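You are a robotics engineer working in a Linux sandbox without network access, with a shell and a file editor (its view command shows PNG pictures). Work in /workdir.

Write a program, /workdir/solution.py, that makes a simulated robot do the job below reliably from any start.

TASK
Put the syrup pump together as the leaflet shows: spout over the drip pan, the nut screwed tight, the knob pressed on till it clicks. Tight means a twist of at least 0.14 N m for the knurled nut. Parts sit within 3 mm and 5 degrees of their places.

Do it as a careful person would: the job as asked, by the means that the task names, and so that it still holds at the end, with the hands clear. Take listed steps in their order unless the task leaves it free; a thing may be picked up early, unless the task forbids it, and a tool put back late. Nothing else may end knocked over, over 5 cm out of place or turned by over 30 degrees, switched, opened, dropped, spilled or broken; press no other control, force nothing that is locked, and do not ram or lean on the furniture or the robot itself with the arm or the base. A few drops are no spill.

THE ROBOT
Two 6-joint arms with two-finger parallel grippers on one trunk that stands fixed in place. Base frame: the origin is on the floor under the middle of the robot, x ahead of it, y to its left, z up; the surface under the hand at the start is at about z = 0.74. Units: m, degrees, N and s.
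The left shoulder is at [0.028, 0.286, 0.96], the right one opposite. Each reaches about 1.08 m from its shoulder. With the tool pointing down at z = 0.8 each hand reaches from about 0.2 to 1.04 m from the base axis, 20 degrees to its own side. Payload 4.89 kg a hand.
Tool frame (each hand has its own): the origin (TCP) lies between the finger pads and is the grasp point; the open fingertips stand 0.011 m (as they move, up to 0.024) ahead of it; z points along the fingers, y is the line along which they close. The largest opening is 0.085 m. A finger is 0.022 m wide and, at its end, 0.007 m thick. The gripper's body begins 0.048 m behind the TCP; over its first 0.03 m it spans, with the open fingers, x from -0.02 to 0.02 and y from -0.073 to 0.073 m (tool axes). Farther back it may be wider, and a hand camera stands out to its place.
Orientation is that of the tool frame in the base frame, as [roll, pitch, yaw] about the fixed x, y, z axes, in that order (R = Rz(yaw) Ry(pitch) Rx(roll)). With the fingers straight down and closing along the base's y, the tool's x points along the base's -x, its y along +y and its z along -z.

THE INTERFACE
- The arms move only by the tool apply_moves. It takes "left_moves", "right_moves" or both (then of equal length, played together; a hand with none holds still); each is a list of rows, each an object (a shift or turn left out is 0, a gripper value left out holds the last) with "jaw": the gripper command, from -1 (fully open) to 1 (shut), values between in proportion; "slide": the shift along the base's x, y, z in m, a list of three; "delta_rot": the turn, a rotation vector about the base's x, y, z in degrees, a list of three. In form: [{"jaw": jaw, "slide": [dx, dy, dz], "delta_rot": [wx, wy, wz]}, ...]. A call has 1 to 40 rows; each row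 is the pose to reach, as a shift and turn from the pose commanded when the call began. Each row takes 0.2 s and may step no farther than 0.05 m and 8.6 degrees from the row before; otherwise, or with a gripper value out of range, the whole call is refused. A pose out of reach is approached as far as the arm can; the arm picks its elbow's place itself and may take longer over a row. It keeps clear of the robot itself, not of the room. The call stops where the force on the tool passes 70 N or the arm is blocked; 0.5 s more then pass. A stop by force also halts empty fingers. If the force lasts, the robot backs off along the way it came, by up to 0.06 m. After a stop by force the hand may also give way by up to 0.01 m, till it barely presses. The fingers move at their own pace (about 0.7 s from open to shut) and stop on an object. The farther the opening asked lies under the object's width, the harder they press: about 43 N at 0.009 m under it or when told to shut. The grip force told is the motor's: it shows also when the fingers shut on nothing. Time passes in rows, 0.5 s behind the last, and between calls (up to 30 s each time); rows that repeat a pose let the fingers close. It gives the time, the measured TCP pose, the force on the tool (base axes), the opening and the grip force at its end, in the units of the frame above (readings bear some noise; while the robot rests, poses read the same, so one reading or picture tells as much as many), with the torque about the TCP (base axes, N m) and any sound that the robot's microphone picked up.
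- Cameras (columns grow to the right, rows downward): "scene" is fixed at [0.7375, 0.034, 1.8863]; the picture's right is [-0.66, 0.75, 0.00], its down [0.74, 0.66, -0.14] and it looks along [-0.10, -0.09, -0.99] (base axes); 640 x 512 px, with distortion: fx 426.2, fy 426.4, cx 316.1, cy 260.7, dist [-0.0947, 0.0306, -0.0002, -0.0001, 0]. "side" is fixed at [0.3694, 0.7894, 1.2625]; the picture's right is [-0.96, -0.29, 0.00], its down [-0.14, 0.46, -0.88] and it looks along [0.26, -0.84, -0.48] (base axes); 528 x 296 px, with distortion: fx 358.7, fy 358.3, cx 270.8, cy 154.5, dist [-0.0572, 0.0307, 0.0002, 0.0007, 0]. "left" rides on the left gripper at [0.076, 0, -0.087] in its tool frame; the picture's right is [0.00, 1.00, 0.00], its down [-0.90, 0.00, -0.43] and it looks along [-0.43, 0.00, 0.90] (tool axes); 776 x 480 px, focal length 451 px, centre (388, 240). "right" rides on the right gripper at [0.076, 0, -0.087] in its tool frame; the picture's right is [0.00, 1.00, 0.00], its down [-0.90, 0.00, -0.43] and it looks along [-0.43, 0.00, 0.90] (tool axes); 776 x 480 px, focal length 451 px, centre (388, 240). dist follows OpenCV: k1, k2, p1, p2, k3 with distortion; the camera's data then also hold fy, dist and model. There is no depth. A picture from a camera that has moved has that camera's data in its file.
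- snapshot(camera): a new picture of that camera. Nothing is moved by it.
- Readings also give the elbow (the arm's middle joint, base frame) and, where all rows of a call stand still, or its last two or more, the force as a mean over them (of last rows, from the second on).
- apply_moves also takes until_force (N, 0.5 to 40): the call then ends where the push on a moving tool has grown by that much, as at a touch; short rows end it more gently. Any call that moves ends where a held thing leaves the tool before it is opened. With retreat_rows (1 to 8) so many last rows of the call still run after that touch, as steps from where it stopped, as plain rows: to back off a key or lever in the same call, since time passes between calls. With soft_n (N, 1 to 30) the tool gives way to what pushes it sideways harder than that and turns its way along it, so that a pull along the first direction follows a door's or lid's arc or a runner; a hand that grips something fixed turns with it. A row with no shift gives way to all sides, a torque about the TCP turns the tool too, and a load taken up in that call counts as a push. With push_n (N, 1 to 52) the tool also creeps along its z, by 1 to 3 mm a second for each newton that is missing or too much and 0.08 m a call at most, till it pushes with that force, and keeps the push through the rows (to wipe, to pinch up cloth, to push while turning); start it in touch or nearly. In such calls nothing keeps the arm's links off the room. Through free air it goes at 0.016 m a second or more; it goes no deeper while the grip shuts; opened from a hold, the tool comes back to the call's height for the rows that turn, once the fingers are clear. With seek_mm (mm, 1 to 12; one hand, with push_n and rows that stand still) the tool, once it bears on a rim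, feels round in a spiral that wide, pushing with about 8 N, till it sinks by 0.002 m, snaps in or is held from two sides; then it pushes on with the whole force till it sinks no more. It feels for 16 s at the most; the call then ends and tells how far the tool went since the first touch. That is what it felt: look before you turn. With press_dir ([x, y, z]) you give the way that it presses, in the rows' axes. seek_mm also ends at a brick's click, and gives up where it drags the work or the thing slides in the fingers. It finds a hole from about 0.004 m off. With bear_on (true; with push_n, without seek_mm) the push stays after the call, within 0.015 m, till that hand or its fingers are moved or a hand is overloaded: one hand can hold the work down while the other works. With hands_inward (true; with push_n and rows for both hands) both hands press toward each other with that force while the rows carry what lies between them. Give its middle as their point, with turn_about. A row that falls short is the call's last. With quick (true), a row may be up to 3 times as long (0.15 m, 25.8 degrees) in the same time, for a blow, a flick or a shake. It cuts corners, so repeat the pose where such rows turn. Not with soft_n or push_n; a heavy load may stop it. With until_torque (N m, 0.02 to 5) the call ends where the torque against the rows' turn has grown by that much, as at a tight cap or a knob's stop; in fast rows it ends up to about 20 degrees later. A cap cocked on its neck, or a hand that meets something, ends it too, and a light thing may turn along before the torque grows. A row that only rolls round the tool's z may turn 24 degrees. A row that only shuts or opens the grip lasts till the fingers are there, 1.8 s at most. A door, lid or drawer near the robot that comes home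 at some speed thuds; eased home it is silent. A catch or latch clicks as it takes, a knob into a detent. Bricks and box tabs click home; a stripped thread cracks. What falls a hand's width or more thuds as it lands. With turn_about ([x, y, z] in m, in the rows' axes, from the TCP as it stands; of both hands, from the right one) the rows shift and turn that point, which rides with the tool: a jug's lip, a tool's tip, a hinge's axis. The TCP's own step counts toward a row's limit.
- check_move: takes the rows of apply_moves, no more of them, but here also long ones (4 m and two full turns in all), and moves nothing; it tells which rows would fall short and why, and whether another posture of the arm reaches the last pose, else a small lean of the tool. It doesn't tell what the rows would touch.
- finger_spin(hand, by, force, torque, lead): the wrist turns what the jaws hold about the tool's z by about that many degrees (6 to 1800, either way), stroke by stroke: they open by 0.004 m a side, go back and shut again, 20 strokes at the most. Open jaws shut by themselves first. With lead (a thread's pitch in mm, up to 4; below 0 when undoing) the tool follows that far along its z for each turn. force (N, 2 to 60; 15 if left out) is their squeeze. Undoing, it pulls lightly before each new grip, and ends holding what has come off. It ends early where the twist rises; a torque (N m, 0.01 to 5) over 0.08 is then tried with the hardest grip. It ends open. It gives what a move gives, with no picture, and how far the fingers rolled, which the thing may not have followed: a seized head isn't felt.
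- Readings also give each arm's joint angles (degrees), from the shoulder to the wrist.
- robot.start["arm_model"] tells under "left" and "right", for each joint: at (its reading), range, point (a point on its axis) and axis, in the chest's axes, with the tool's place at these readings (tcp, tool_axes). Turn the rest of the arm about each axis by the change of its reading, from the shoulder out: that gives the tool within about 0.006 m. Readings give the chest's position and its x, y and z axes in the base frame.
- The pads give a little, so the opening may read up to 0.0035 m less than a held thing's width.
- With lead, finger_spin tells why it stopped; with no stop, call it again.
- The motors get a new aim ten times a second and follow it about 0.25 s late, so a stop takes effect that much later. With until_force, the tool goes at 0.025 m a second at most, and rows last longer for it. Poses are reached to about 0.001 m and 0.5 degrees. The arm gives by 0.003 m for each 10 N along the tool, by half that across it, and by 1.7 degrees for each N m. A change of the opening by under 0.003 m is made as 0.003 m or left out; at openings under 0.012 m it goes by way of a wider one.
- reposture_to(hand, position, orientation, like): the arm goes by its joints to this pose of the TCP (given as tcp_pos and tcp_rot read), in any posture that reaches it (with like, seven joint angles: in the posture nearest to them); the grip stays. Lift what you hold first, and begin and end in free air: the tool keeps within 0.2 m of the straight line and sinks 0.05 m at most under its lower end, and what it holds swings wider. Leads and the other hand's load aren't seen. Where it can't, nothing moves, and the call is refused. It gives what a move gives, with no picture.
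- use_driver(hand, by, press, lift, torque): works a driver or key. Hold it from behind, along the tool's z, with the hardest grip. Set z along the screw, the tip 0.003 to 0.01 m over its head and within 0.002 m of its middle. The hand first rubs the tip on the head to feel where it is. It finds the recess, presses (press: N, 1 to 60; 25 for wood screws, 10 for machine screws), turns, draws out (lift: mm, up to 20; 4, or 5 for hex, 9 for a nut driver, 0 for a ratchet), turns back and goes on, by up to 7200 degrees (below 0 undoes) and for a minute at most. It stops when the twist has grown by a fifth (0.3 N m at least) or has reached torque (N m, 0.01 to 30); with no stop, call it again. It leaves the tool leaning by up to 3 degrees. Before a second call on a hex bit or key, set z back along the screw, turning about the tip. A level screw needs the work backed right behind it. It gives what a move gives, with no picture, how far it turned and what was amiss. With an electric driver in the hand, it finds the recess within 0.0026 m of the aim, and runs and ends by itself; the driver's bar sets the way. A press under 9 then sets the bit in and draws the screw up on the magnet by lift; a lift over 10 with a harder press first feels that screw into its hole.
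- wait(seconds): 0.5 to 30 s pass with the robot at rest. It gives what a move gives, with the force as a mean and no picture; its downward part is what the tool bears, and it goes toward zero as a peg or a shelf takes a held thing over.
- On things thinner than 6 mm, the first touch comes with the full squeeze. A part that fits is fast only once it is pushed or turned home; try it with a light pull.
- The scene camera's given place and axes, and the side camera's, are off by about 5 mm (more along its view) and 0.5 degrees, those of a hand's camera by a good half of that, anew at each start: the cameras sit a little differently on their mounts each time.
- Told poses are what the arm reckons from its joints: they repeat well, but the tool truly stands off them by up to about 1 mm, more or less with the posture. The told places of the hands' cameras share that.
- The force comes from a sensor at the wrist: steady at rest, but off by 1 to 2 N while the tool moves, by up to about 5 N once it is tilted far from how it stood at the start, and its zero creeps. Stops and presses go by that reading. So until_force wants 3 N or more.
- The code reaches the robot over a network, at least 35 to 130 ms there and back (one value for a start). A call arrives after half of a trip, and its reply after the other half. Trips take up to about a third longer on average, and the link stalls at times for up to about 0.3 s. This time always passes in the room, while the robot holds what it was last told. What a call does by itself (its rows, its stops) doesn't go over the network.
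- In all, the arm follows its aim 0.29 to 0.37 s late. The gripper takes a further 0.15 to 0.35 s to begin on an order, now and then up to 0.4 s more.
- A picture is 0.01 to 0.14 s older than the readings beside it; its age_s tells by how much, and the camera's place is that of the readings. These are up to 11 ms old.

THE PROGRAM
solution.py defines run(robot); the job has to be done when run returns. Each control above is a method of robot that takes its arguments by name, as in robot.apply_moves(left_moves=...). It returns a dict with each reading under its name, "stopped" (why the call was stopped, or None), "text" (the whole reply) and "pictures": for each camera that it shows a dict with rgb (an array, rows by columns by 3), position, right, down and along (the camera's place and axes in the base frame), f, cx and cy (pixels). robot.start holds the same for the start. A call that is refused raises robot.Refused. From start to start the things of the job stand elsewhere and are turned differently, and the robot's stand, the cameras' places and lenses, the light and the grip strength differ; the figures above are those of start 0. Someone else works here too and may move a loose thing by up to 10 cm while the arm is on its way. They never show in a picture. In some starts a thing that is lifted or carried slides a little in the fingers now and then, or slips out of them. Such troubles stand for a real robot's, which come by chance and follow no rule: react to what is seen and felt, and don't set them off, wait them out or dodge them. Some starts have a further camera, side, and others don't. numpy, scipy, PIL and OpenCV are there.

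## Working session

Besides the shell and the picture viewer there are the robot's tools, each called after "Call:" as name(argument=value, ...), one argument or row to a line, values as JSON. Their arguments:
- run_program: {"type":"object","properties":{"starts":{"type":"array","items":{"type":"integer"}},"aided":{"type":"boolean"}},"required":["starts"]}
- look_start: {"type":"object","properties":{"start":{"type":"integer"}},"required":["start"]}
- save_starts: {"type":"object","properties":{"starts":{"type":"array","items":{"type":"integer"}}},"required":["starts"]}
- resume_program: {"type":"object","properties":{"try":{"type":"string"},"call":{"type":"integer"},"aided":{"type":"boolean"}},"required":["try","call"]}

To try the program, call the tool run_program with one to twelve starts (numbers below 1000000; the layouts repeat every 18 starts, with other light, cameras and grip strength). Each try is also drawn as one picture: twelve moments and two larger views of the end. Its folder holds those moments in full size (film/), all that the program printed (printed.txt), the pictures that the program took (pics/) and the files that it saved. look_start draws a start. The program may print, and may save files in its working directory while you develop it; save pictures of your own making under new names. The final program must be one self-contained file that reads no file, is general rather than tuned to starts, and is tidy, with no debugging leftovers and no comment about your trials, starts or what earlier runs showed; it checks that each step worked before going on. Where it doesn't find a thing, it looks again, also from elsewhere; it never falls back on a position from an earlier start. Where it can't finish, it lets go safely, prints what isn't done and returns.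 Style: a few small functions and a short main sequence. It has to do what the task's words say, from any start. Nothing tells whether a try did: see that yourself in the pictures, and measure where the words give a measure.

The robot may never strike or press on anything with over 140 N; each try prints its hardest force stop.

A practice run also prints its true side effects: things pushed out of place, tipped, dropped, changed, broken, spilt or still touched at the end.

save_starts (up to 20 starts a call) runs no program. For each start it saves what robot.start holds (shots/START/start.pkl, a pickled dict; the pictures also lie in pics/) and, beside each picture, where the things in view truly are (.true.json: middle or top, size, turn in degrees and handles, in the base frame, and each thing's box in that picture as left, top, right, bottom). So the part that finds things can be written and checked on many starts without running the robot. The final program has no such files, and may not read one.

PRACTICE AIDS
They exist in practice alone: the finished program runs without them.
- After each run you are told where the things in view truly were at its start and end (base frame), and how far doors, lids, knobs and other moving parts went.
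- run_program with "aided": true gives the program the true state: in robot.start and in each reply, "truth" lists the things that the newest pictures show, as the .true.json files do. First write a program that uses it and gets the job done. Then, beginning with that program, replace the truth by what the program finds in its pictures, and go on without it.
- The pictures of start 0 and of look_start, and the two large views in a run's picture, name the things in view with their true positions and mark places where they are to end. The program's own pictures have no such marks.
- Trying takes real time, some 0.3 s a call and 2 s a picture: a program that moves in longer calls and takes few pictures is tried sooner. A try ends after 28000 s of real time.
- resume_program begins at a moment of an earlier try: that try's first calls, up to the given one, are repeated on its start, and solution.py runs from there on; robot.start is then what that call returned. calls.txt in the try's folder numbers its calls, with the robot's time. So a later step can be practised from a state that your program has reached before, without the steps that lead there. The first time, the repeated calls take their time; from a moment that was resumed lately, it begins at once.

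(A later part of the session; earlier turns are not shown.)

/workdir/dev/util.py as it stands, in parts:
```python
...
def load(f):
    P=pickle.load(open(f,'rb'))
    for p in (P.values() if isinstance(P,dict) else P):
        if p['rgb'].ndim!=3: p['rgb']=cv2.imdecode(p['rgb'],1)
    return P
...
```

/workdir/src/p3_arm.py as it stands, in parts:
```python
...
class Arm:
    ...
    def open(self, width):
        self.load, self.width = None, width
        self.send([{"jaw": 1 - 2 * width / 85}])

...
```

```bash
cd /workdir && cat dev/build.sh dev/trace.py dev/logwrap.py dev/ed.py dev/lib.py dev/calls.py dev/ov.py; ls runs /tmp/*.py
```

```text
cd /workdir; cat src/p[1-9]*.py dev/trace.py dev/logwrap.py > solution.py; python3 -c "import solution" && wc -l src/*.py | tail -1; rm -rf __pycache__


# ---- dev tracing
FITS=[]; TR={}
_N={'jar':'syrup jar','body':'pump body','plunger':'plunger','nut':'knurled nut','knob':'pump knob','stand':'pump stand'}
def _tl(T): return np.degrees(np.arccos(np.clip(T[2,2],-1,1)))
def _d(n,T):
    t=TR.get(_N.get(n)); c=put(T,SHAPES[n].middle)
    return f"{n} {np.round(c*1000,1)} yaw {np.degrees(np.arctan2(T[1,0],T[0,0])):.1f} tilt {_tl(T):.1f}"+(f" ERR {np.round((c-t['centre'])*1000,1)} yaw {t['yaw']} tilt {t['tilt']}" if t else '')
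def _p(*a): print(f"[{len(LOG)-1} {BOT.last['clock']:.0f}s]",*a)
def _wrap(owner,name,before=None,after=None):
    f=owner[name] if isinstance(owner,dict) else getattr(owner,name)
    def g(*a,**k):
        old=TAG[0]; TAG[0]=name+' '+' '.join(x for x in a if isinstance(x,str))
        if before: before(*a)
        try: r=f(*a,**k)
        finally: TAG[0]=old
        if after: after(r,*a)
        return r
    if isinstance(owner,dict): owner[name]=g
    else: setattr(owner,name,g)
_vi=View.__init__
def _vinit(s,*a,**k): _vi(s,*a,**k); s.call=len(LOG)-1
View.__init__=_vinit
def _name(shape): return next(n for n in SHAPES if SHAPES[n] is shape)
def _refit(m,views,shape,guess,*a):
    n=_name(shape); key=(n,[v.call for v in views]); rec=(key,m.score,m.share,m.pose,[v.pose for v in views],guess)
    if FITS and FITS[-1][0]==key:
        if m.score>FITS[-1][1]: FITS[-1]=rec
    else: FITS.append(rec)
_shown=[0]
def _show(tag):
    def f(r,*a):
        for key,sc,sh,T,_,g in FITS[_shown[0]:]: _p(' ',tag,f'{sc:.1f} sh {sh:.2f} moved {norm((T-g)[:3,3])*1000:.1f}mm {norm(turn_of(inv(g)@T)):.1f}d',_d(key[0],T))
        _shown[0]=len(FITS)
        if isinstance(r,float): _p(tag,a[1:],'->',round(r,1))
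    return f
G=globals()
_wrap(G,'refit',after=_refit)
for _n in('locate','inspect','sight'): _wrap(Bench,_n,after=_show(_n))
_wrap(Arm,'check_load',before=lambda *a:_show('pre')(None),after=_show('load'))
def _plan(r,b,name):
    m,p,s=r; t=b.things[m]@p.grip
    _p('PLAN',m,'seat' if s else 'ASIDE',f'{p.cost:.1f}',p.arm.name,p.width,(put(p.grip,Z*(fingertip(p.width)-11)*MM)*1000).round(),f'lean {180-_tl(t):.0f} {180-_tl(p.goal@p.grip):.0f}')
_wrap(G,'next_move',after=_plan)
def _st(a): return f"tcp {np.round(a.pose[:3,3]*1000,1)} F {a.read('ft_force')} M {a.read('moment')} w {a.read('gripper_width')}"
_wrap(Arm,'press',before=lambda a,fl,m:_p('  press from',_st(a),'over floor',round((a.pose[2,3]-fl)*1000,1)),after=lambda r,a,fl,m:_p('  pressed',_st(a),'over floor',round((a.pose[2,3]-fl)*1000,1),'peak',LOG[-2][2][a.name+'_ft_force']))
_wrap(G,'stroke',after=lambda r,a,*k:_p('  stroke',r,_st(a),(TR.get('knurled nut') or {}).get('centre')))
np.set_printoptions(suppress=True)


import pickle, time, traceback
TAG=['']; LOG=[]; _run=run
def _pack(o):
    c=dict(o); c['pictures']={n:dict(p,rgb=cv2.imencode('.jpg',p['rgb'],[1,97,cv2.IMWRITE_JPEG_SAMPLING_FACTOR,0x111111])[1]) for n,p in (o.get('pictures') or {}).items()}
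    globals().get('TR',{}).update({t['name']:t for t in o.get('truth') or []})
    return c
class _Robot:
    def __init__(s,r): s.r=r; s.start=r.start; s.Refused=r.Refused; s.last=r.start
    def __getattr__(s,name):
        def f(**k):
            try: o=getattr(s.r,name)(**k)
            except s.Refused as e:
                print('REFUSED',name,e); raise
            if 'left_tcp_pos' in o: s.last=o
            LOG.append((name,k,_pack(o),TAG[0])); n=f'[{len(LOG)-1} {TAG[0]}]'
            if o.get('stopped') and ' asked' not in o['stopped']: print(n,'STOPPED:',o['stopped'])
            if 'seek_mm' in k: print(n,'SEEK',[l for l in o['text'].split('\n') if 'first touch' in l])
            if o.get('heard'): print(n,'HEARD:',o['heard'])
            for l in o.get('text','').split('\n'):
                if 'out of reach' in l: print(n,'SHORT',l[:200])
            return o
        return f
def run(robot):
    global BOT
    BOT=_Robot(robot); t=time.process_time(); LOG.append(('start',{},_pack(robot.start),''))
    try: _run(BOT)
    finally:
        pickle.dump(LOG,open('log.pkl','wb')); pickle.dump(globals().get('FITS'),open('fits.pkl','wb')); print('calls',len(LOG),'pictures',sum(l[0]=='snapshot' for l in LOG),'clock',BOT.last['clock'],'cpu',round(time.process_time()-t))
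def sub(f,a,b):
    import glob
    f=glob.glob(f'/workdir/src/p{f}*.py')[0] if isinstance(f,int) else f
    s=open(f).read(); assert s.count(a)==1,(f,a,s.count(a)); open(f,'w').write(s.replace(a,b))
import sys,glob,time,json,os; sys.path.insert(0,'/workdir/dev')
from util import *
for _f in sorted(glob.glob('/workdir/src/p[1-9]*.py')): exec(compile(open(_f).read(),_f,'exec'))
np.set_printoptions(suppress=True,precision=3,linewidth=170)
def draw(view,items,crop=None,size=600):
    P=[view.outline(s,T)[1] for s,T in items]
    if crop is None: lo=np.zeros(2,int); hi=np.array(view.rgb.shape[1::-1])
    else:
        a=np.vstack(P); lo=np.maximum(a.min(0)-crop,0).astype(int); hi=(a.max(0)+crop).astype(int)
    s=size/max(hi-lo); im=cv2.resize(view.rgb[lo[1]:hi[1],lo[0]:hi[0]],None,fx=s,fy=s,interpolation=2)
    for k,p in enumerate(P):
        for u in p: cv2.circle(im,tuple(int(c) for c in np.round(((u-lo+.5)*s-.5)*16)),10,[(0,255,0),(255,0,255),(0,255,255),(255,255,0)][k%4],-1,cv2.LINE_AA,4)
    return im
def label(im,t): cv2.putText(im,str(t),(5,22),0,.7,(255,60,60),2); return im
def truth(i): return {t['name']:t for t in json.load(open(glob.glob(f'/workdir/shots/{i%18}/pics/*scene*.true.json')[0]))['things']}
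def desc(T): return f"{np.round(T[:3,3]*1000,1)} yaw {np.degrees(np.arctan2(T[1,0],T[0,0])):.1f} tilt {np.degrees(np.arccos(np.clip(T[2,2],-1,1))):.1f}"
NAMES={'jar':'syrup jar','body':'pump body','plunger':'plunger','nut':'knurled nut','knob':'pump knob','stand':'pump stand'}
def loadlog(run):
    d=glob.glob(f'/workdir/runs/{run}')[0]; L=pickle.load(open(d+'/log.pkl','rb'))
    for l in L:
        for p in l[2]['pictures'].values(): p['rgb']=cv2.imdecode(p['rgb'],1)
    return L
def snaps(L): return [(i,l[3],n,p) for i,l in enumerate(L) if l[0]=='snapshot' for n,p in l[2]['pictures'].items()]
def tool_of(r,h):
    return frame(r[h+'_tcp_pos'],Rotation.from_euler('xyz',r[h+'_tcp_rot'],degrees=True).as_rotvec(degrees=True))
def six(T): return np.r_[T[:3,3]*1000,turn_of(T)].round(2)
def logged(runs,name,pick=lambda tag,nv:True):
    """(run, call, tag, views, pose, guess, share, truth) of logged fits"""
    for run in sorted(sum([glob.glob('/workdir/runs/'+r) for r in runs],[])):
        if not os.path.exists(run+'/fits.pkl'): continue
        L=pickle.load(open(run+'/log.pkl','rb')); F=pickle.load(open(run+'/fits.pkl','rb'))
        for (n,calls),sc,sh,T,poses,g in F:
            if n==name and pick(L[calls[-1]][3],len(calls)):
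                V=[]
                for c,p in zip(calls,poses):
                    (h,pic),=L[c][2]['pictures'].items(); v=View(dict(pic,rgb=cv2.imdecode(pic['rgb'],1))); v.pose=p
                    r=L[c-1][2]; v.tool=tool_of(r,h); v.screens.append((hand_shape(round(r[h+'_gripper_width']*1000),False),v.tool,.0015)); V.append(v)
                tr={t['name']:t for t in L[calls[-1]][2].get('truth') or []}.get(NAMES.get(n))
                yield os.path.basename(run),calls[-1],L[calls[-1]][3],V,T,g,sh,tr
import sys,pickle,glob,numpy as np
from scipy.spatial.transform import Rotation as R
np.set_printoptions(suppress=True,linewidth=200)
L=pickle.load(open(glob.glob(f'/workdir/runs/{sys.argv[1]}')[0]+'/log.pkl','rb'))
N={'jar':'syrup jar','body':'pump body','plunger':'plunger','nut':'knurled nut','knob':'pump knob','stand':'pump stand'}[sys.argv[2]]
h='left'
for i in range(int(sys.argv[3]),min(len(L),int(sys.argv[4])+1)):
    n,k,o,tag=L[i]
    if n!='apply_moves': 
        if n=='snapshot': print(i,'snap')
        continue
    h='left' if 'left_moves' in k else 'right'; t={x['name']:x for x in o.get('truth') or []}.get(N)
    r=R.from_euler('xyz',o[h+'_tcp_rot'],degrees=True); p=np.array(o[h+'_tcp_pos'])
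    print(i,o['clock'],h[0],len(k[h+'_moves']),'tcp',(p*1000).round(1),o[h+'_tcp_rot'],'F',o[h+'_ft_force'],'w',round(o[h+'_gripper_width']*1000,1),round(o[h+'_finger_force']),*((np.array(t['centre'])*1000,t['yaw'],t['tilt'],'in',(r.inv().apply(t['centre']-p)*1000).round()) if t else ()),'STOP' if o['stopped'] else '',o.get('heard',''))
"""overlay of logged fits: ov.py RUN call [call...]"""
exec(open('/workdir/dev/lib.py').read())
ims=[]; run=None
for a in sys.argv[1:]:
    if '_' in a: run=a; L=loadlog(a); F=pickle.load(open(f'/workdir/runs/{a}/fits.pkl','rb')); continue
    c=int(a); v=View(list(L[c][2]['pictures'].values())[0]); items=[]
    for (n,calls),sc,sh,T,poses,g in F:
        if c in calls: v.pose=poses[calls.index(c)]; items.append((SHAPES[n],T))
    ims.append(label(draw(v,items,None,776),f'{run[4:]} {c} {L[c][3]}'))
grid(ims,2,'/workdir/pics/a.png')
/tmp/a.py
/tmp/m.py
/tmp/t.py
/tmp/t1.py
/tmp/t2.py
/tmp/t3.py
/tmp/t4.py
/tmp/t5.py
/tmp/t6.py
/tmp/t7.py
/tmp/v.py

runs:
002_start15
003_start0
004_start0
005_start0
006_start0
007_start0
008_start0
009_start0
010_start0
011_start0
012_start19
012_start30
013_start18
013_start20
013_start21
013_start22
013_start23
013_start24
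013_start26
013_start27
013_start28
013_start32
013_start33
013_start35
014_start0
015_start0
016_start0
017_start36
017_start37
017_start39
```

View /workdir/start0/pics/000_scene.png

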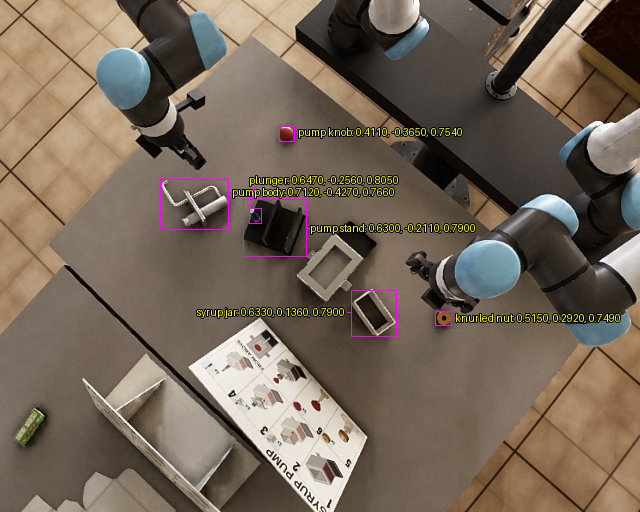

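```bash
cd /workdir && cat runs/017_start36/printed.txt | cut -c1-220; ls runs/017_start36
```

```text
[9 25s]   locate 14.0 sh 0.78 moved 0.4mm 0.4d housing [586.1 -20.  784.4] yaw 90.0 tilt 0.4
[9 25s]   locate 4.2 sh 0.36 moved 9.0mm 0.9d stand [ 627.7 -214.8  790. ] yaw -67.7 tilt 0.1 ERR [-2.3 -3.8  0. ] yaw -69.0 tilt 0
[9 25s]   locate 14.4 sh 0.75 moved 9.0mm 0.2d jar [633.1 135.1 790.3] yaw 166.6 tilt 0.1 ERR [ 0.1 -0.9  0.3] yaw -14.0 tilt 0
[17 54s]   locate 17.0 sh 0.81 moved 0.2mm 0.2d jar [634.4 136.6 790.5] yaw 166.5 tilt 0.4 ERR [1.4 0.6 0.5] yaw -14.0 tilt 0
[17 54s] PLAN jar seat 0.6 right 56 [ 0.  0. 91.] lean 0 0
[28 86s]   pre 10.1 sh 0.77 moved 1.6mm 0.2d jar [632.8 136.5 790.3] yaw 166.4 tilt 0.4 ERR [  0.8   0.5 -49.7] yaw -14.0 tilt 1
[30 87s]   load 9.4 sh 0.71 moved 1.6mm 0.3d jar [631.6 136.3 838.6] yaw 166.4 tilt 0.3 ERR [-0.4  0.3 -1.4] yaw -14.0 tilt 1
[38 99s]   sight 10.1 sh 0.70 moved 1.3mm 0.1d housing [584.8 -19.8 784.5] yaw 90.0 tilt 0.0
[41 104s]   load 10.0 sh 0.72 moved 0.6mm 0.2d jar [619.8 -20.  900. ] yaw -89.9 tilt 0.1 ERR [-0.2 -0.  -0. ] yaw 90.0 tilt 0
[46 116s]   press from tcp [618.8 -19.6 861. ] F [ 0.1  0.1 -0.3] M [-0.03 -0.01  0.01] w 0.0561 over floor 2.8
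[52 122s]   pressed tcp [619.3 -19.6 860.4] F [ 0.  -0.1  8.9] M [-0.29  0.48  0.01] w 0.0561 over floor 2.2 peak [-1.2, -0.9, 17.7]
[60 133s]   inspect 12.5 sh 0.69 moved 2.0mm 0.7d jar [620.4 -18.8 810.2] yaw 90.0 tilt 0.7 ERR [0.4 0.2 0.2] yaw 90.0 tilt 0
[60 133s]   inspect 9.6 sh 0.65 moved 0.7mm 0.5d housing [585.1 -19.8 784. ] yaw 90.5 tilt 0.0
[60 133s] inspect ('jar',) -> 1.2
[69 162s]   locate 12.7 sh 0.75 moved 0.2mm 0.3d body [ 712.2 -425.6  766.3] yaw 161.3 tilt 78.8 ERR [0.2 1.4 0.3] yaw -15.0 tilt 79
[69 162s] PLAN body seat 2.8 right 27 [  0. -20.  25.] lean 36 45
[78 187s]   pre 6.2 sh 0.60 moved 0.6mm 0.2d body [ 711.7 -425.7  766.4] yaw 162.0 tilt 78.7 ERR [ -1.3   1.3 -49.6] yaw -16.0 tilt 78
[80 188s]   load 6.0 sh 0.63 moved 1.0mm 1.5d body [ 712.4 -426.2  814.1] yaw 168.2 tilt 77.9 ERR [-0.6  0.8 -1.9] yaw -16.0 tilt 78
[87 200s]   sight -0.9 sh 0.00 moved 0.0mm 0.0d housing [585.1 -19.8 784. ] yaw 90.5 tilt 0.0
[87 200s]   sight -0.1 sh 0.28 moved 1.1mm 0.2d jar [620.3 -17.7 810. ] yaw 90.3 tilt 0.7 ERR [0.3 1.3 0. ] yaw 90.0 tilt 0
[90 206s]   load 5.1 sh 0.63 moved 0.7mm 0.9d body [589.6 -17.7 946.1] yaw 89.7 tilt 0.2 ERR [ 0.6  0.3 -1.9] yaw -91.0 tilt 0
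[96 221s]   press from tcp [638.3 -10.  895.1] F [-2.6  2.  -0.9] M [-0.02 -0.29  0.25] w 0.026 over floor 2.2
[101 225s]   pressed tcp [637.9  -9.5 893.9] F [-3.9  1.   7. ] M [-0.21 -0.18  0.13] w 0.026 over floor 1.0 peak [-4.8, -1.0, 14.9]
[109 237s]   inspect 7.5 sh 0.65 moved 2.1mm 0.3d body [590.7 -18.1 842.7] yaw 90.4 tilt 0.2 ERR [1.7 1.9 1.7] yaw -90.0 tilt 0
[109 237s]   inspect 10.0 sh 0.67 moved 1.7mm 0.2d housing [586.7 -19.2 784.3] yaw 90.3 tilt 0.0
[109 237s]   inspect 5.8 sh 0.68 moved 1.6mm 0.4d jar [620.2 -17.2 810.6] yaw 90.5 tilt 0.7 ERR [0.2 2.8 0.6] yaw 90.0 tilt 0
[109 237s] inspect ('body',) -> 1.3
[118 266s]   locate 6.6 sh 0.68 moved 1.5mm 0.7d plunger [ 647.7 -257.2  802.8] yaw 160.0 tilt 0.5 ERR [ 0.7 -1.2 -2.2] yaw -69.0 tilt 0
[118 266s]   locate 6.7 sh 0.50 moved 4.4mm 1.1d stand [ 632.3 -210.4  790.5] yaw -68.7 tilt 0.0 ERR [2.3 0.6 0.5] yaw -69.0 tilt 0
[118 266s] PLAN plunger seat 0.2 right 12 [ 0.  0. 97.] lean 0 0
[128 291s]   pre 3.9 sh 0.54 moved 1.0mm 0.1d plunger [ 647.4 -256.3  802.8] yaw 160.0 tilt 0.4 ERR [  0.4  -0.3 -52.2] yaw -69.0 tilt 1
[130 292s]   load 4.7 sh 0.57 moved 0.9mm 0.4d plunger [ 647.4 -257.1  853.3] yaw 159.9 tilt 0.6 ERR [ 0.4 -1.1 -1.7] yaw -69.0 tilt 1
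[136 300s]   sight 9.3 sh 0.74 moved 1.6mm 0.1d housing [585.2 -19.3 784.6] yaw 90.2 tilt 0.0
[136 300s]   sight 5.4 sh 0.70 moved 2.4mm 0.1d jar [622.6 -16.9 811.2] yaw 90.3 tilt 0.6 ERR [2.6 3.1 1.2] yaw 90.0 tilt 0
[136 300s]   sight 8.2 sh 0.63 moved 0.7mm 0.1d body [590.2 -18.3 842.2] yaw 90.3 tilt 0.2 ERR [1.2 1.7 1.2] yaw -90.0 tilt 0
[139 307s]   load 4.7 sh 0.58 moved 2.2mm 0.3d plunger [640.1 -17.5 986.3] yaw -179.7 tilt 0.7 ERR [0.1 0.5 0.3] yaw -48.0 tilt 0
[144 ] STOPPED: stopped in row 2 (right hand): it sank and bears again, or is held from two sides; the commanded pose is now the measured one
[144 ] SEEK ['the right tool went since the first touch: [-0.0015, -0.0007, -0.0651]']
[144 322s]   press from tcp [639.1 -19.  948.2] F [-0.2  0.   1.5] M [-0.04  0.    0.02] w 0.0115 over floor 0.4
[154 331s]   pressed tcp [639.5 -18.4 942.2] F [-1.1 -0.8 10.9] M [-0.05  0.1   0.01] w 0.0115 over floor -5.6 peak [-3.9, -2.2, 25.5]
[162 342s]   inspect 5.8 sh 0.69 moved 1.7mm 0.3d plunger [638.6 -18.3 898.3] yaw 90.2 tilt 0.3 ERR [-0.4 -0.3  0.3] yaw -47.0 tilt 0
[162 342s]   inspect 11.2 sh 0.62 moved 1.5mm 0.3d housing [586.5 -19.3 785. ] yaw 89.9 tilt 0.0
[162 342s]   inspect 6.1 sh 0.71 moved 3.3mm 0.4d jar [625.7 -15.7 811.4] yaw 89.9 tilt 0.6 ERR [6.7 3.3 1.4] yaw 90.0 tilt 0
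[162 342s]   inspect 6.6 sh 0.59 moved 1.1mm 0.1d body [589.1 -18.4 842.5] yaw 90.2 tilt 0.2 ERR [1.1 0.6 1.5] yaw -90.0 tilt 0
[162 342s] inspect ('plunger',) -> -1.0
[171 366s]   locate 8.4 sh 0.76 moved 0.4mm 1.4d nut [516.  292.6 749.2] yaw -0.0 tilt 1.4 ERR [1.  0.6 0.2] yaw 163.0 tilt 0
[171 366s] PLAN nut seat 1.0 left 37 [ 0.  0. 14.] lean 0 0
[180 388s]   pre 5.2 sh 0.69 moved 1.2mm 0.0d nut [515.2 291.7 749.4] yaw 0.0 tilt 0.0 ERR [  1.2  -0.3 -48.6] yaw 163.0 tilt 0
[182 389s]   load 5.1 sh 0.75 moved 0.5mm 0.1d nut [514.8 291.5 798.5] yaw 0.1 tilt 0.1 ERR [ 0.8 -0.5  0.5] yaw 163.0 tilt 0
[189 399s]   sight 5.9 sh 0.72 moved 1.5mm 0.1d housing [585.  -19.5 785.2] yaw 90.0 tilt 0.0
[189 399s]   sight 5.4 sh 0.63 moved 2.4mm 0.2d jar [625.  -17.7 810.5] yaw 90.0 tilt 0.6 ERR [6.  1.3 0.5] yaw 90.0 tilt 0
[189 399s]   sight 7.4 sh 0.62 moved 0.2mm 0.3d body [589.2 -18.  842.4] yaw 89.9 tilt 0.3 ERR [1.2 1.  1.4] yaw -90.0 tilt 0
[189 399s]   sight 6.6 sh 0.65 moved 0.6mm 0.0d plunger [639.1 -18.1 898.1] yaw 90.2 tilt 0.3 ERR [ 0.1 -0.1  0.1] yaw -47.0 tilt 0
[192 407s]   load 4.8 sh 0.74 moved 0.3mm 0.2d nut [639.7 -18.  984.6] yaw -60.1 tilt 0.4 ERR [ 0.7 -0.  -0.4] yaw 103.0 tilt 0
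[197 418s]   press from tcp [638.8 -17.9 931.5] F [0.2 0.  0.4] M [-0.01  0.01  0.02] w 0.0367 over floor 13.5
[199 420s]   pressed tcp [638.8 -17.9 931.4] F [0.  0.  2.1] M [ 0.   -0.02  0.02] w 0.0367 over floor 13.4 peak [-0.4, 0.2, 3.6]
[207 450s]   stroke False tcp [638.4 -19.3 925.7] F [-2.2 -1.1  5.3] M [0.09 0.02 0.03] w 0.038 [0.639, -0.019, 0.908]
[212 472s]   stroke False tcp [638.2 -19.1 922.8] F [-1.7 -0.6  3.4] M [-0.06  0.01  0.04] w 0.0376 [0.639, -0.019, 0.906]
[217 494s]   stroke False tcp [638.7 -18.8 920. ] F [-2.2 -2.1  5.9] M [ 0.06 -0.03  0.03] w 0.0367 [0.639, -0.018, 0.903]
[228 517s]   stroke True tcp [640.3 -20.  918.9] F [ 0.9 -4.6 -0.1] M [-0.2   0.04  0.6 ] w 0.0367 [0.639, -0.019, 0.902]
[236 527s]   inspect 7.5 sh 0.76 moved 2.3mm 0.1d nut [639.8 -20.1 902.8] yaw 90.0 tilt 0.1 ERR [0.8 0.9 0.8] yaw 101.0 tilt 0
[236 527s]   inspect 10.5 sh 0.71 moved 1.3mm 0.7d housing [586.3 -19.7 785. ] yaw 90.7 tilt 0.0
[236 527s]   inspect 3.3 sh 0.52 moved 3.8mm 0.4d jar [623.1 -21.  810.6] yaw 90.3 tilt 0.6 ERR [ 4.1 -0.   0.6] yaw 90.0 tilt 0
[236 527s]   inspect 7.3 sh 0.68 moved 1.2mm 0.7d body [589.2 -18.9 842.7] yaw 89.3 tilt 0.3 ERR [1.2 1.1 1.7] yaw -91.0 tilt 0
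[236 527s]   inspect 4.7 sh 0.74 moved 1.6mm 0.0d plunger [639.4 -19.7 898. ] yaw 90.2 tilt 0.3 ERR [0.4 1.3 0. ] yaw -48.0 tilt 0
[236 527s] inspect ('nut',) -> 0.3
[245 549s]   locate 8.5 sh 0.76 moved 0.3mm 0.6d knob [ 411.2 -365.2  753.1] yaw -0.0 tilt 0.6 ERR [ 0.2 -0.2 -0.9] yaw -57.0 tilt 0
[245 549s] PLAN knob seat 0.6 right 39 [ 0.  0. 18.] lean 0 0
[254 568s]   pre 5.0 sh 0.64 moved 0.4mm 0.0d knob [ 410.9 -365.   753.3] yaw 0.0 tilt 0.0 ERR [ -0.1  -0.  -49.7] yaw -57.0 tilt 0
[256 569s]   load 3.9 sh 0.61 moved 1.0mm 1.2d knob [ 410.5 -364.8  803.6] yaw -0.4 tilt 1.5 ERR [-0.5  0.2  0.6] yaw -57.0 tilt 0
[263 579s]   sight 7.0 sh 0.72 moved 1.4mm 0.8d housing [585.6 -20.4 784.8] yaw 89.9 tilt 0.0
[263 579s]   sight 4.2 sh 0.52 moved 2.1mm 1.4d jar [622.4 -23.  810.1] yaw 89.0 tilt 0.6 ERR [ 3.4 -2.   0.1] yaw 90.0 tilt 0
[263 579s]   sight 7.0 sh 0.66 moved 2.6mm 0.3d body [590.1 -21.1 842.8] yaw 88.9 tilt 0.2 ERR [ 2.1 -1.1  1.8] yaw -91.0 tilt 0
[263 579s]   sight 4.6 sh 0.70 moved 1.6mm 0.0d plunger [639.3 -21.1 897.3] yaw 90.2 tilt 0.3 ERR [ 0.3 -0.1 -0.7] yaw -48.0 tilt 0
[263 579s]   sight 7.8 sh 0.76 moved 1.3mm 0.0d nut [639.7 -21.4 902.5] yaw 90.0 tilt 0.1 ERR [ 0.7 -0.4  0.5] yaw 101.0 tilt 0
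[266 588s]   load 3.6 sh 0.56 moved 0.3mm 0.3d knob [639.7 -20.8 988.8] yaw 90.1 tilt 0.3 ERR [-0.3 -0.8  0.8] yaw 33.0 tilt 1
[270 594s]   press from tcp [639.4 -20.9 974.3] F [-0.6  0.4  1.5] M [-0.12 -0.01  0.02] w 0.0397 over floor 4.8
[275 press ] HEARD: snap
[277 600s]   pressed tcp [639.9 -21.1 972.5] F [-1.8 -0.4 10.5] M [-0.14  0.08  0.02] w 0.0397 over floor 3.0 peak [-3.3, -1.4, 20.1]
[285 610s]   inspect 7.2 sh 0.70 moved 1.1mm 0.2d knob [639.7 -20.9 955.2] yaw 89.9 tilt 0.2 ERR [-0.3  0.1 -1.8] yaw 33.0 tilt 0
[285 610s]   inspect 10.5 sh 0.71 moved 0.4mm 0.2d housing [585.8 -20.3 784.4] yaw 89.7 tilt 0.0
[285 610s]   inspect 7.0 sh 0.75 moved 2.5mm 0.0d jar [619.9 -22.6 809.7] yaw 88.9 tilt 0.6 ERR [-0.1 -2.6 -0.3] yaw 90.0 tilt 0
[285 610s]   inspect 8.3 sh 0.68 moved 0.4mm 0.4d body [590.  -21.2 842.9] yaw 88.5 tilt 0.2 ERR [ 2.  -1.2  1.9] yaw -91.0 tilt 0
[285 610s]   inspect 0.1 sh 0.32 moved 0.4mm 0.0d plunger [639.5 -21.4 897.3] yaw 90.2 tilt 0.3 ERR [-0.5 -0.4  0.3] yaw -48.0 tilt 0
[285 610s]   inspect 7.1 sh 0.75 moved 0.5mm 0.0d nut [639.9 -20.9 902.5] yaw 90.0 tilt 0.1 ERR [0.9 0.1 0.5] yaw 101.0 tilt 0
[285 610s] inspect ('knob',) -> -1.1
The pump is put together.
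calls 287 pictures 53 clock 621.2 cpu 155
calls.txt
film
film.png
fits.pkl
log.pkl
pics
printed.txt
solution.py
```

```bash
cd /workdir && head -40 runs/017_start37/printed.txt | cut -c1-220; cat /tmp/t5.py; cat /tmp/t7.py
```

```text
[9 27s]   locate 16.4 sh 0.84 moved 1.4mm 0.3d housing [683.3  81.5 783. ] yaw 89.6 tilt 0.3
[9 27s]   locate 9.7 sh 0.58 moved 16.9mm 0.1d stand [ 791.  -121.5  789.7] yaw -101.9 tilt 0.1 ERR [-2.   1.5 -0.3] yaw -103.0 tilt 0
[9 27s]   locate 10.1 sh 0.75 moved 17.0mm 0.3d jar [835.2  79.5 788.8] yaw -160.4 tilt 0.1 ERR [-1.8  1.5 -1.2] yaw 20.0 tilt 0
[9 27s]   locate 7.3 sh 0.71 moved 15.6mm 0.0d nut [803.5 189.5 748.6] yaw -0.0 tilt 0.0 ERR [-1.5  1.5 -0.4] yaw -164.0 tilt 0
[44 171s]   locate 13.9 sh 0.79 moved 0.8mm 0.1d jar [835.2  78.3 788.8] yaw -160.3 tilt 0.2 ERR [-1.8  0.3 -1.2] yaw 20.0 tilt 0
[44 171s]   locate 4.9 sh 0.51 moved 0.2mm 0.2d jar [791.6 -96.7 803.4] yaw 78.2 tilt 91.1 ERR [ -45.4 -174.7   13.4] yaw 20.0 tilt 0
[44 171s]   locate 1.9 sh 0.34 moved 2.4mm 1.7d jar [1001.9  -65.3  805.1] yaw 114.6 tilt 144.5 ERR [ 164.9 -143.3   15.1] yaw 20.0 tilt 0
[44 171s]   locate 5.9 sh 0.56 moved 2.1mm 1.6d jar [697.1  85.9 785.6] yaw -89.0 tilt 91.1 ERR [-139.9    7.9   -4.4] yaw 20.0 tilt 0
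[44 171s]   locate 10.6 sh 0.56 moved 2.0mm 0.7d stand [ 789.7 -122.9  789. ] yaw -102.6 tilt 0.1 ERR [-3.3  0.1 -1. ] yaw -103.0 tilt 0
Trying again: no hand gets at the jar
[60 252s]   locate 5.5 sh 0.77 moved 0.6mm 0.3d jar [722.5  72.9 787.4] yaw 100.4 tilt 76.9 ERR [-114.5   -5.1   -2.6] yaw 20.0 tilt 0
[60 252s]   locate 14.6 sh 0.79 moved 0.2mm 0.0d jar [835.1  78.8 789. ] yaw -160.4 tilt 0.0 ERR [-1.9  0.8 -1. ] yaw 20.0 tilt 0
[60 252s]   locate 3.6 sh 0.89 moved 3.0mm 1.2d leaflet [1001.1  149.3  874.3] yaw 88.5 tilt 0.2
[60 252s]   locate 8.4 sh 0.55 moved 1.0mm 0.2d stand [ 790.5 -123.3  788.6] yaw -102.3 tilt 0.1 ERR [-2.5 -0.3 -1.4] yaw -103.0 tilt 0
[60 252s]   locate 7.3 sh 0.68 moved 2.1mm 0.0d nut [803.6 188.7 748.8] yaw 0.0 tilt 0.0 ERR [-1.4  0.7 -0.2] yaw -164.0 tilt 0
[60 252s] PLAN jar seat 2.3 left 56 [ 0. 38. 91.] lean 0 0
[69 279s]   pre 7.6 sh 0.70 moved 1.6mm 0.1d jar [836.7  78.7 789.3] yaw -160.5 tilt 0.0 ERR [ -0.3   0.7 -51.7] yaw 20.0 tilt 0
[71 280s]   load 5.7 sh 0.66 moved 1.8mm 0.1d jar [836.3  79.2 841. ] yaw -160.2 tilt 0.3 ERR [-0.7  1.2  0. ] yaw 20.0 tilt 0
[77 290s]   sight 3.7 sh 0.79 moved 2.0mm 0.1d housing [683.9  80.  784.6] yaw 89.8 tilt 0.0
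[80 294s]   load 4.8 sh 0.59 moved 9.8mm 4.1d jar [724.3  79.9 895.7] yaw -90.0 tilt 4.2 ERR [ 2.3 -0.1 -0.3] yaw 90.0 tilt 4
[85 ] STOPPED: stopped in row 2 (left hand): it sank and bears again, or is held from two sides; the commanded pose is now the measured one
[85 ] SEEK ['the left tool went since the first touch: [0.0001, 0.0016, -0.0075]']
[85 309s]   press from tcp [756.   80.9 921.2] F [ 0.  -0.2  0.8] M [0.05 0.2  0.02] w 0.0559 over floor 63.6
[93 316s]   pressed tcp [757.3  81.  913.2] F [3.3 0.2 4.8] M [ 0.1   0.21 -0.05] w 0.0559 over floor 55.6 peak [7.3, -0.2, 11.9]
[101 327s]   inspect 2.9 sh 0.30 moved 2.7mm 0.2d jar [716.1  79.1 839. ] yaw 89.6 tilt 0.2 ERR [ -4.9  -0.9 -11. ] yaw 90.0 tilt 43
[101 327s] inspect ('jar',) -> inf
[109 356s]   locate 6.1 sh 0.53 moved 5.5mm 2.2d jar [696.   81.  778.7] yaw 112.8 tilt 88.0 ERR [-25.    1.  -71.3] yaw 90.0 tilt 43
[109 356s]   locate 7.1 sh 0.51 moved 5.0mm 0.7d stand [ 785.5 -123.   788.4] yaw -103.0 tilt 0.1 ERR [-7.5 -0.  -1.6] yaw -103.0 tilt 0
[109 356s]   locate 8.3 sh 0.76 moved 1.7mm 0.0d nut [802.6 187.4 748.3] yaw 0.1 tilt 0.0 ERR [-2.4 -0.6 -0.7] yaw -164.0 tilt 0
Trying again: no hand gets at the jar
[150 574s]   locate 4.6 sh 0.45 moved 5.7mm 1.3d jar [697.8  80.9 799.8] yaw 72.8 tilt 90.6 ERR [-23.2   0.9 -50.2] yaw 90.0 tilt 43
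[150 574s]   locate 6.5 sh 0.61 moved 0.1mm 0.1d jar [790.5 -94.  803.1] yaw 77.1 tilt 89.9 ERR [  69.5 -174.   -46.9] yaw 90.0 tilt 43
[150 574s]   locate 6.3 sh 0.54 moved 0.1mm 0.8d jar [ 461.6 -606.2  784.8] yaw 55.7 tilt 107.3 ERR [-259.4 -686.2  -65.2] yaw 90.0 tilt 43
[150 574s]   locate 3.6 sh 0.40 moved 8.5mm 6.6d jar [1013.1  -40.3  791.2] yaw 87.0 tilt 136.0 ERR [ 292.1 -120.3  -58.8] yaw 90.0 tilt 43
[150 574s]   locate 6.0 sh 0.51 moved 0.6mm 0.6d jar [252.1 613.9 794.6] yaw 5.1 tilt 113.8 ERR [-468.9  533.9  -55.4] yaw 90.0 tilt 43
Trying again: no hand gets at the jar
[166 664s]   locate 3.8 sh 0.39 moved 1.5mm 0.8d jar [ 697.2 -219.2  801.3] yaw 65.1 tilt 71.0 ERR [ -23.8 -299.2  -48.7] yaw 90.0 tilt 43
[166 664s]   locate 5.2 sh 0.50 moved 3.2mm 3.8d jar [696.1 103.  788. ] yaw -88.9 tilt 91.9 ERR [-24.9  23.  -62. ] yaw 90.0 tilt 43
[166 664s]   locate 7.0 sh 0.52 moved 0.1mm 0.0d stand [ 785.4 -123.1  788.5] yaw -103.0 tilt 0.1 ERR [-7.6 -0.1 -1.5] yaw -103.0 tilt 0
[166 664s]   locate 8.7 sh 0.78 moved 0.3mm 0.0d nut [802.5 187.5 748.1] yaw 0.0 tilt 0.0 ERR [-2.5 -0.5 -0.9] yaw -164.0 tilt 0
exec(open('/workdir/dev/lib.py').read())
def job(d):
    L=loadlog(d[5:]); S=snaps(L); M={}; ims={}; out=[]
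    for h in('left','right'): M[h]=mount_error(View(L[0][2]['pictures'][h]),tool_of(L[0][2],h))
    v=View(S[2][3]); th={}; tr={t['name']:t for l in L for t in l[2].get('truth') or []}; sc={}
    for n in SHAPES:
        t=time.time(); c=guesses(v,n,th); sc[n]='/'.join('%.1f'%x[0] for x in c[:3])+(' sh %.2f'%c[0].share if c else '')+' %.0fs'%(time.time()-t)
        if c: th[n]=c[0].pose
    def err(n,T): return (put(T,SHAPES[n].middle)-tr[NAMES[n]]['centre'])*1000 if NAMES.get(n) in tr else np.zeros(3)
    tl=lambda T:np.degrees(np.arccos(np.clip(T[2,2],-1,1)))
    for n in ['housing','jar','body','plunger','nut','knob']:
        V=[]
        for i,t,h,p in S:
            if t==n: w=View(p,M[h]); w.screens.append((hand_shape(85,False),tool_of(L[i-1][2],h),.0015)); V.append(w)
        o=f'{d[-2:]} {n:8} scene {sc[n]:26} e{norm(err(n,th[n])) if n in th else -1:4.0f} t{tl(th[n]) if n in th else -1:4.0f}'
        t=time.time(); m=recognise(V,n,under(n,th.get(n,th['stand'])),without(th,n)); T=m.pose
        o+=f" | {m.score:.1f} {m.share:.2f} {m.colour:.2f} {np.round(err(n,T),1)} tilt {tl(T):.1f}/{tr.get(NAMES.get(n),{}).get('tilt')} {time.time()-t:.0f}s"
        if n=='housing':
            sh=frame((T-th[n])[:3,3]); v.pose=sh@v.pose; th={k:sh@p for k,p in th.items()}
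        th[n]=T; k=fit([v],SHAPES[n],T,(4,4,1,1,1,1),(3,2,1.5,1),screens_of(without(th,n))); o+=f' | known {k.score:.1f} {k.share:.2f} {k.colour:.2f} {norm((k.pose-T)[:3,3])*1000:.0f}'
        out.append((n,o)); ims[n]=[label(draw(w,[(SHAPES[n],th[n])],12,270),d[-2:]) for w in V if len(w.outline(SHAPES[n],th[n])[0])]
    pickle.dump(th,open(f'dev/th{int(d[-2:])%18}.pkl','wb'))
    return out,ims
from multiprocessing import Pool
R=Pool(2).map(job,sorted(glob.glob('runs/01[23]_*')))
for n in ['housing','jar','body','plunger','nut','knob']:
    for out,_ in R: print(dict(out)[n])
    grid([i for _,ims in R for i in ims[n]],7,f'pics/f_{n}.png')
exec(open('/workdir/dev/lib.py').read())
class R: pass
def gd(p,pose):
    if p.cost==np.inf: return 'NONE'
    t=pose@p.grip; s=p.goal@p.grip; tl=lambda T:np.degrees(np.arccos(-T[2,2]))
    return f"{p.cost:5.1f} {p.arm.name:5} w{p.width} pt{put(p.grip,Z*(fingertip(p.width)-11)*MM).round(4)*1000} tilt pick {tl(t):.0f} set {tl(s):.0f} q {p.arm.joints(t).round()} {p.arm.joints(s).round()}"
def job(i):
    r=R(); r.start=pickle.load(open(f'shots/{i}/start.pkl','rb')); b=Bench(r); b.things=pickle.load(open(f'dev/th{i}.pkl','rb')); b.fitted=['housing']; o=[]
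    b.scene=View(snaps(loadlog([x for x in glob.glob('runs/01[23]_*') if int(x[-2:])%18==i][0][5:]))[2][3])
    for n in STEPS:
        t=time.time(); bl=b.in_the_way(n)
        for x in bl:
            p=b.plan_aside(x); o.append(f'{i:2} {x:8} ASIDE {gd(p,b.things[x])} {desc(p.goal) if p.arm else ""} {time.time()-t:.0f}s')
            if p.arm: b.things[x]=p.goal
        p=b.plan_fitting(n,b.things)
        room=min(p.arm.clearance(p.arm.joints(x),without(b.things,n),p.width+SPARE) for x in swept(b.things[n]@p.grip,.05)) if p.arm else 0
        o.append(f'{i:2} {n:8} {gd(p,b.things[n])} room {room*1000:.0f} {time.time()-t:.0f}s')
        if p.cost>7:
            p=b.plan_aside(n); o.append(f'{i:2} {n:8} ASIDE {gd(p,b.things[n])} {desc(p.goal) if p.arm else ""} {time.time()-t:.0f}s')
        b.things[n]=b.seat(n); b.fitted.append(n)
        if n=='nut':
            t=time.time(); a,run=plan_strokes(b.arms,raised(b.things[n],.0135),37,without(b.things,'nut','plunger')); o.append(f'{i:2} strokes {a.name} {len(run)*8} tilt {np.degrees(np.arccos(-run[0][2,2])):.0f} {time.time()-t:.0f}s')
    return o
from multiprocessing import Pool
t=time.time()
for n in STEPS: print(n,len(grips(n)),round(time.time()-t))
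I=[int(a) for a in sys.argv[1:]] or sorted(int(f[6:-4]) for f in glob.glob('dev/th*.pkl'))
for o in Pool(2).map(job,I): print('\n'.join(o))
```

```bash
cd /workdir && python3 dev/calls.py 017_start36 plunger 139 156; python3 dev/calls.py 017_start37 jar 78 94; python3 - <<'E'
import pickle,glob,numpy as np
for f in sorted(glob.glob('dev/th*.pkl')):
    T=pickle.load(open(f,'rb'))['housing']; print(f,T[:3,3].round(3),np.degrees(np.arctan2(T[1,0],T[0,0])).round(2))
E
```

```text
139 snap
140 308.8 r 2 tcp [ 640.5  -18.5 1022.4] [179.9, -0.8, 120.3] F [0.0, 0.3, -0.9] w 11.5 41 [640. -18. 972.] -48.0 0 in [-0. -0. 50.]  
141 309.7 r 1 tcp [ 639.9  -19.6 1021. ] [-179.7, -1.1, 119.8] F [-0.1, 0.3, -0.6] w 11.5 41 [639. -19. 970.] -49.0 1 in [-0. -0. 51.]  
142 310.6 r 1 tcp [ 640.3  -18.2 1018.4] [179.9, -0.8, 120.3] F [-0.1, 0.1, -0.7] w 11.5 41 [640. -17. 968.] -48.0 0 in [ 0.  0. 50.]  
143 312.9 r 20 tcp [ 640.7  -18.2 1012.9] [179.9, -0.7, 120.3] F [0.1, 0.5, 0.6] w 11.5 40 [640. -17. 962.] -48.0 0 in [ 1. -0. 51.] STOP 
144 322.4 r 2 tcp [639.1 -19.  948.2] [-179.8, -0.2, 120.4] F [-0.2, 0.0, 1.5] w 11.5 41 [639. -19. 898.] -47.0 0 in [-0.  0. 50.] STOP 
145 323.3 r 1 tcp [639.1 -19.  948.2] [-179.8, -0.2, 120.4] F [-0.3, -0.5, 4.5] w 11.5 40 [639. -19. 898.] -47.0 0 in [-0.  0. 50.]  
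146 324.1 r 1 tcp [639.1 -19.  948.2] [-179.8, -0.2, 120.4] F [-1.3, -0.7, 8.7] w 11.5 41 [639. -19. 898.] -47.0 0 in [-0.  0. 50.]  
147 325.0 r 1 tcp [639.1 -19.  948.2] [-179.9, -0.2, 120.4] F [-1.6, -0.8, 12.7] w 11.5 42 [639. -19. 898.] -47.0 0 in [-0.  0. 50.]  
148 325.9 r 1 tcp [639.1 -19.  948.2] [-179.9, -0.1, 120.4] F [-2.2, -1.4, 16.9] w 11.5 41 [639. -19. 898.] -47.0 0 in [-0.  0. 50.]  
149 326.8 r 1 tcp [639.2 -18.9 948.2] [-179.9, -0.1, 120.4] F [-3.0, -1.9, 20.5] w 11.5 41 [639. -19. 898.] -47.0 0 in [-0. -0. 50.]  
150 327.6 r 1 tcp [639.2 -18.9 948.2] [-180.0, -0.1, 120.4] F [-3.4, -2.2, 24.8] w 11.5 41 [639. -19. 898.] -47.0 0 in [-0. -0. 50.]  
151 328.5 r 1 tcp [639.3 -18.8 948.2] [-180.0, -0.1, 120.4] F [-3.7, -2.4, 28.6] w 11.5 41 [639. -19. 898.] -47.0 0 in [-0. -0. 50.]  
152 329.4 r 1 tcp [639.5 -18.8 947.1] [-180.0, -0.1, 120.4] F [-4.5, -2.7, 30.7] w 11.5 42 [639. -18. 898.] -47.0 0 in [ 1. -0. 49.]  
153 330.2 r 1 tcp [639.5 -18.4 942.2] [-179.9, -0.2, 120.4] F [-3.9, -2.2, 25.5] w 11.5 41 [639. -18. 898.] -47.0 0 in [ 0. -0. 44.]  
154 331.1 r 1 tcp [639.5 -18.4 942.2] [-179.9, -0.2, 120.4] F [-1.1, -0.8, 10.9] w 11.5 41 [639. -18. 898.] -47.0 0 in [ 0. -0. 44.]  
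155 332.8 r 1 tcp [639.4 -18.4 942.1] [-179.8, -0.2, 120.4] F [-0.1, 0.1, -0.2] w 24.4 0 [639. -18. 898.] -47.0 0 in [ 0.  0. 44.]  
156 334.4 r 5 tcp [639.9 -18.8 996.4] [-179.9, -0.2, 120.4] F [-0.1, 0.6, -0.7] w 24.4 0 [639. -18. 898.] -47.0 0 in [ 1. -0. 98.]  
78 293.2 l 8 tcp [757.6  79.7 948.3] [179.9, 0.2, 180.0] F [-0.6, 0.1, -0.9] w 55.9 46 [722.  79. 896.] 90.0 4 in [36. -1. 52.]  
80 snap
81 295.9 l 1 tcp [755.5  79.9 938. ] [179.9, -3.6, 179.4] F [0.3, 0.5, -1.4] w 55.9 46 [717.  80. 888.] 89.0 0 in [35. -0. 52.]  
82 296.9 l 1 tcp [755.8  80.2 935.2] [179.7, -4.3, 179.9] F [0.5, -0.1, -1.0] w 55.9 47 [716.  80. 886.] 90.0 1 in [36. -1. 52.]  
83 297.9 l 1 tcp [755.6  78.6 934. ] [-179.9, -3.9, 179.8] F [0.3, 0.3, -0.7] w 55.9 47 [717.  78. 884.] 90.0 1 in [35. -1. 53.]  
84 299.5 l 20 tcp [755.4  79.1 928.7] [-180.0, -4.2, 179.8] F [0.2, 0.8, 1.2] w 55.9 46 [716.  79. 879.] 90.0 1 in [36. -0. 52.] STOP 
85 308.7 l 2 tcp [756.   80.9 921.2] [-179.8, -8.8, -179.2] F [0.0, -0.2, 0.8] w 55.9 46 [712.  80. 876.] 91.0 6 in [37. -0. 51.] STOP 
86 309.7 l 1 tcp [756.5  80.9 921.1] [-179.8, -8.8, -179.1] F [2.0, -1.1, 2.3] w 55.9 46 [713.  80. 875.] 91.0 6 in [36. -0. 52.]  
87 310.7 l 1 tcp [756.9  80.8 920.4] [-179.9, -9.1, -179.1] F [2.4, -0.8, 5.5] w 55.9 47 [713.  80. 875.] 91.0 7 in [36. -0. 52.]  
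88 311.6 l 1 tcp [757.3  81.  919.8] [-179.9, -9.3, -179.1] F [3.3, -1.2, 8.5] w 55.9 47 [713.  80. 875.] 91.0 7 in [36. -0. 51.]  
89 312.6 l 1 tcp [758.   80.7 918.7] [-179.9, -9.1, -179.1] F [5.0, -1.3, 8.8] w 55.9 46 [714.  80. 874.] 91.0 8 in [36.  0. 51.]  
90 313.6 l 1 tcp [758.2  80.8 917. ] [-179.9, -9.1, -179.1] F [5.5, -1.2, 10.3] w 55.9 47 [713.  80. 874.] 91.0 9 in [38. -0. 50.]  
91 314.5 l 1 tcp [758.4  80.9 915.9] [-179.9, -9.0, -179.2] F [6.6, -1.8, 11.4] w 55.9 46 [713.  80. 873.] 91.0 10 in [38. -0. 49.]  
92 315.5 l 1 tcp [759.   81.1 913.8] [-179.8, -9.0, -179.3] F [7.3, -0.2, 11.9] w 55.9 47 [713.  80. 872.] 91.0 11 in [39. -0. 48.]  
93 316.4 l 1 tcp [757.3  81.  913.2] [-179.9, -8.7, -179.2] F [3.3, 0.2, 4.8] w 55.9 46 [712.  80. 872.] 91.0 12 in [39. -0. 48.]  
94 318.2 l 1 tcp [757.2  81.  913.1] [-179.9, -8.8, -179.2] F [0.1, 0.3, 0.3] w 67.9 0 [721.  80. 850.] 90.0 43 in [26. -0. 68.]  
dev/th0.pkl [ 0.619 -0.019  0.74 ] 89.87
dev/th1.pkl [0.719 0.079 0.739] 89.98
dev/th10.pkl [ 0.618 -0.121  0.739] 89.16
dev/th12.pkl [ 0.82  -0.02   0.739] 89.86
dev/th14.pkl [0.821 0.08  0.74 ] 89.95
dev/th15.pkl [ 0.772 -0.07   0.738] 89.65
dev/th17.pkl [ 0.72  -0.068  0.74 ] 89.18
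dev/th2.pkl [ 0.768 -0.121  0.738] 88.85
dev/th3.pkl [ 0.82  -0.069  0.74 ] 89.45
dev/th4.pkl [0.819 0.029 0.739] 90.12
dev/th5.pkl [ 0.77  -0.021  0.739] 89.05
dev/th6.pkl [ 0.82  -0.071  0.739] 88.96
dev/th8.pkl [ 0.721 -0.07   0.739] 89.89
dev/th9.pkl [0.72  0.029 0.739] 90.39
```

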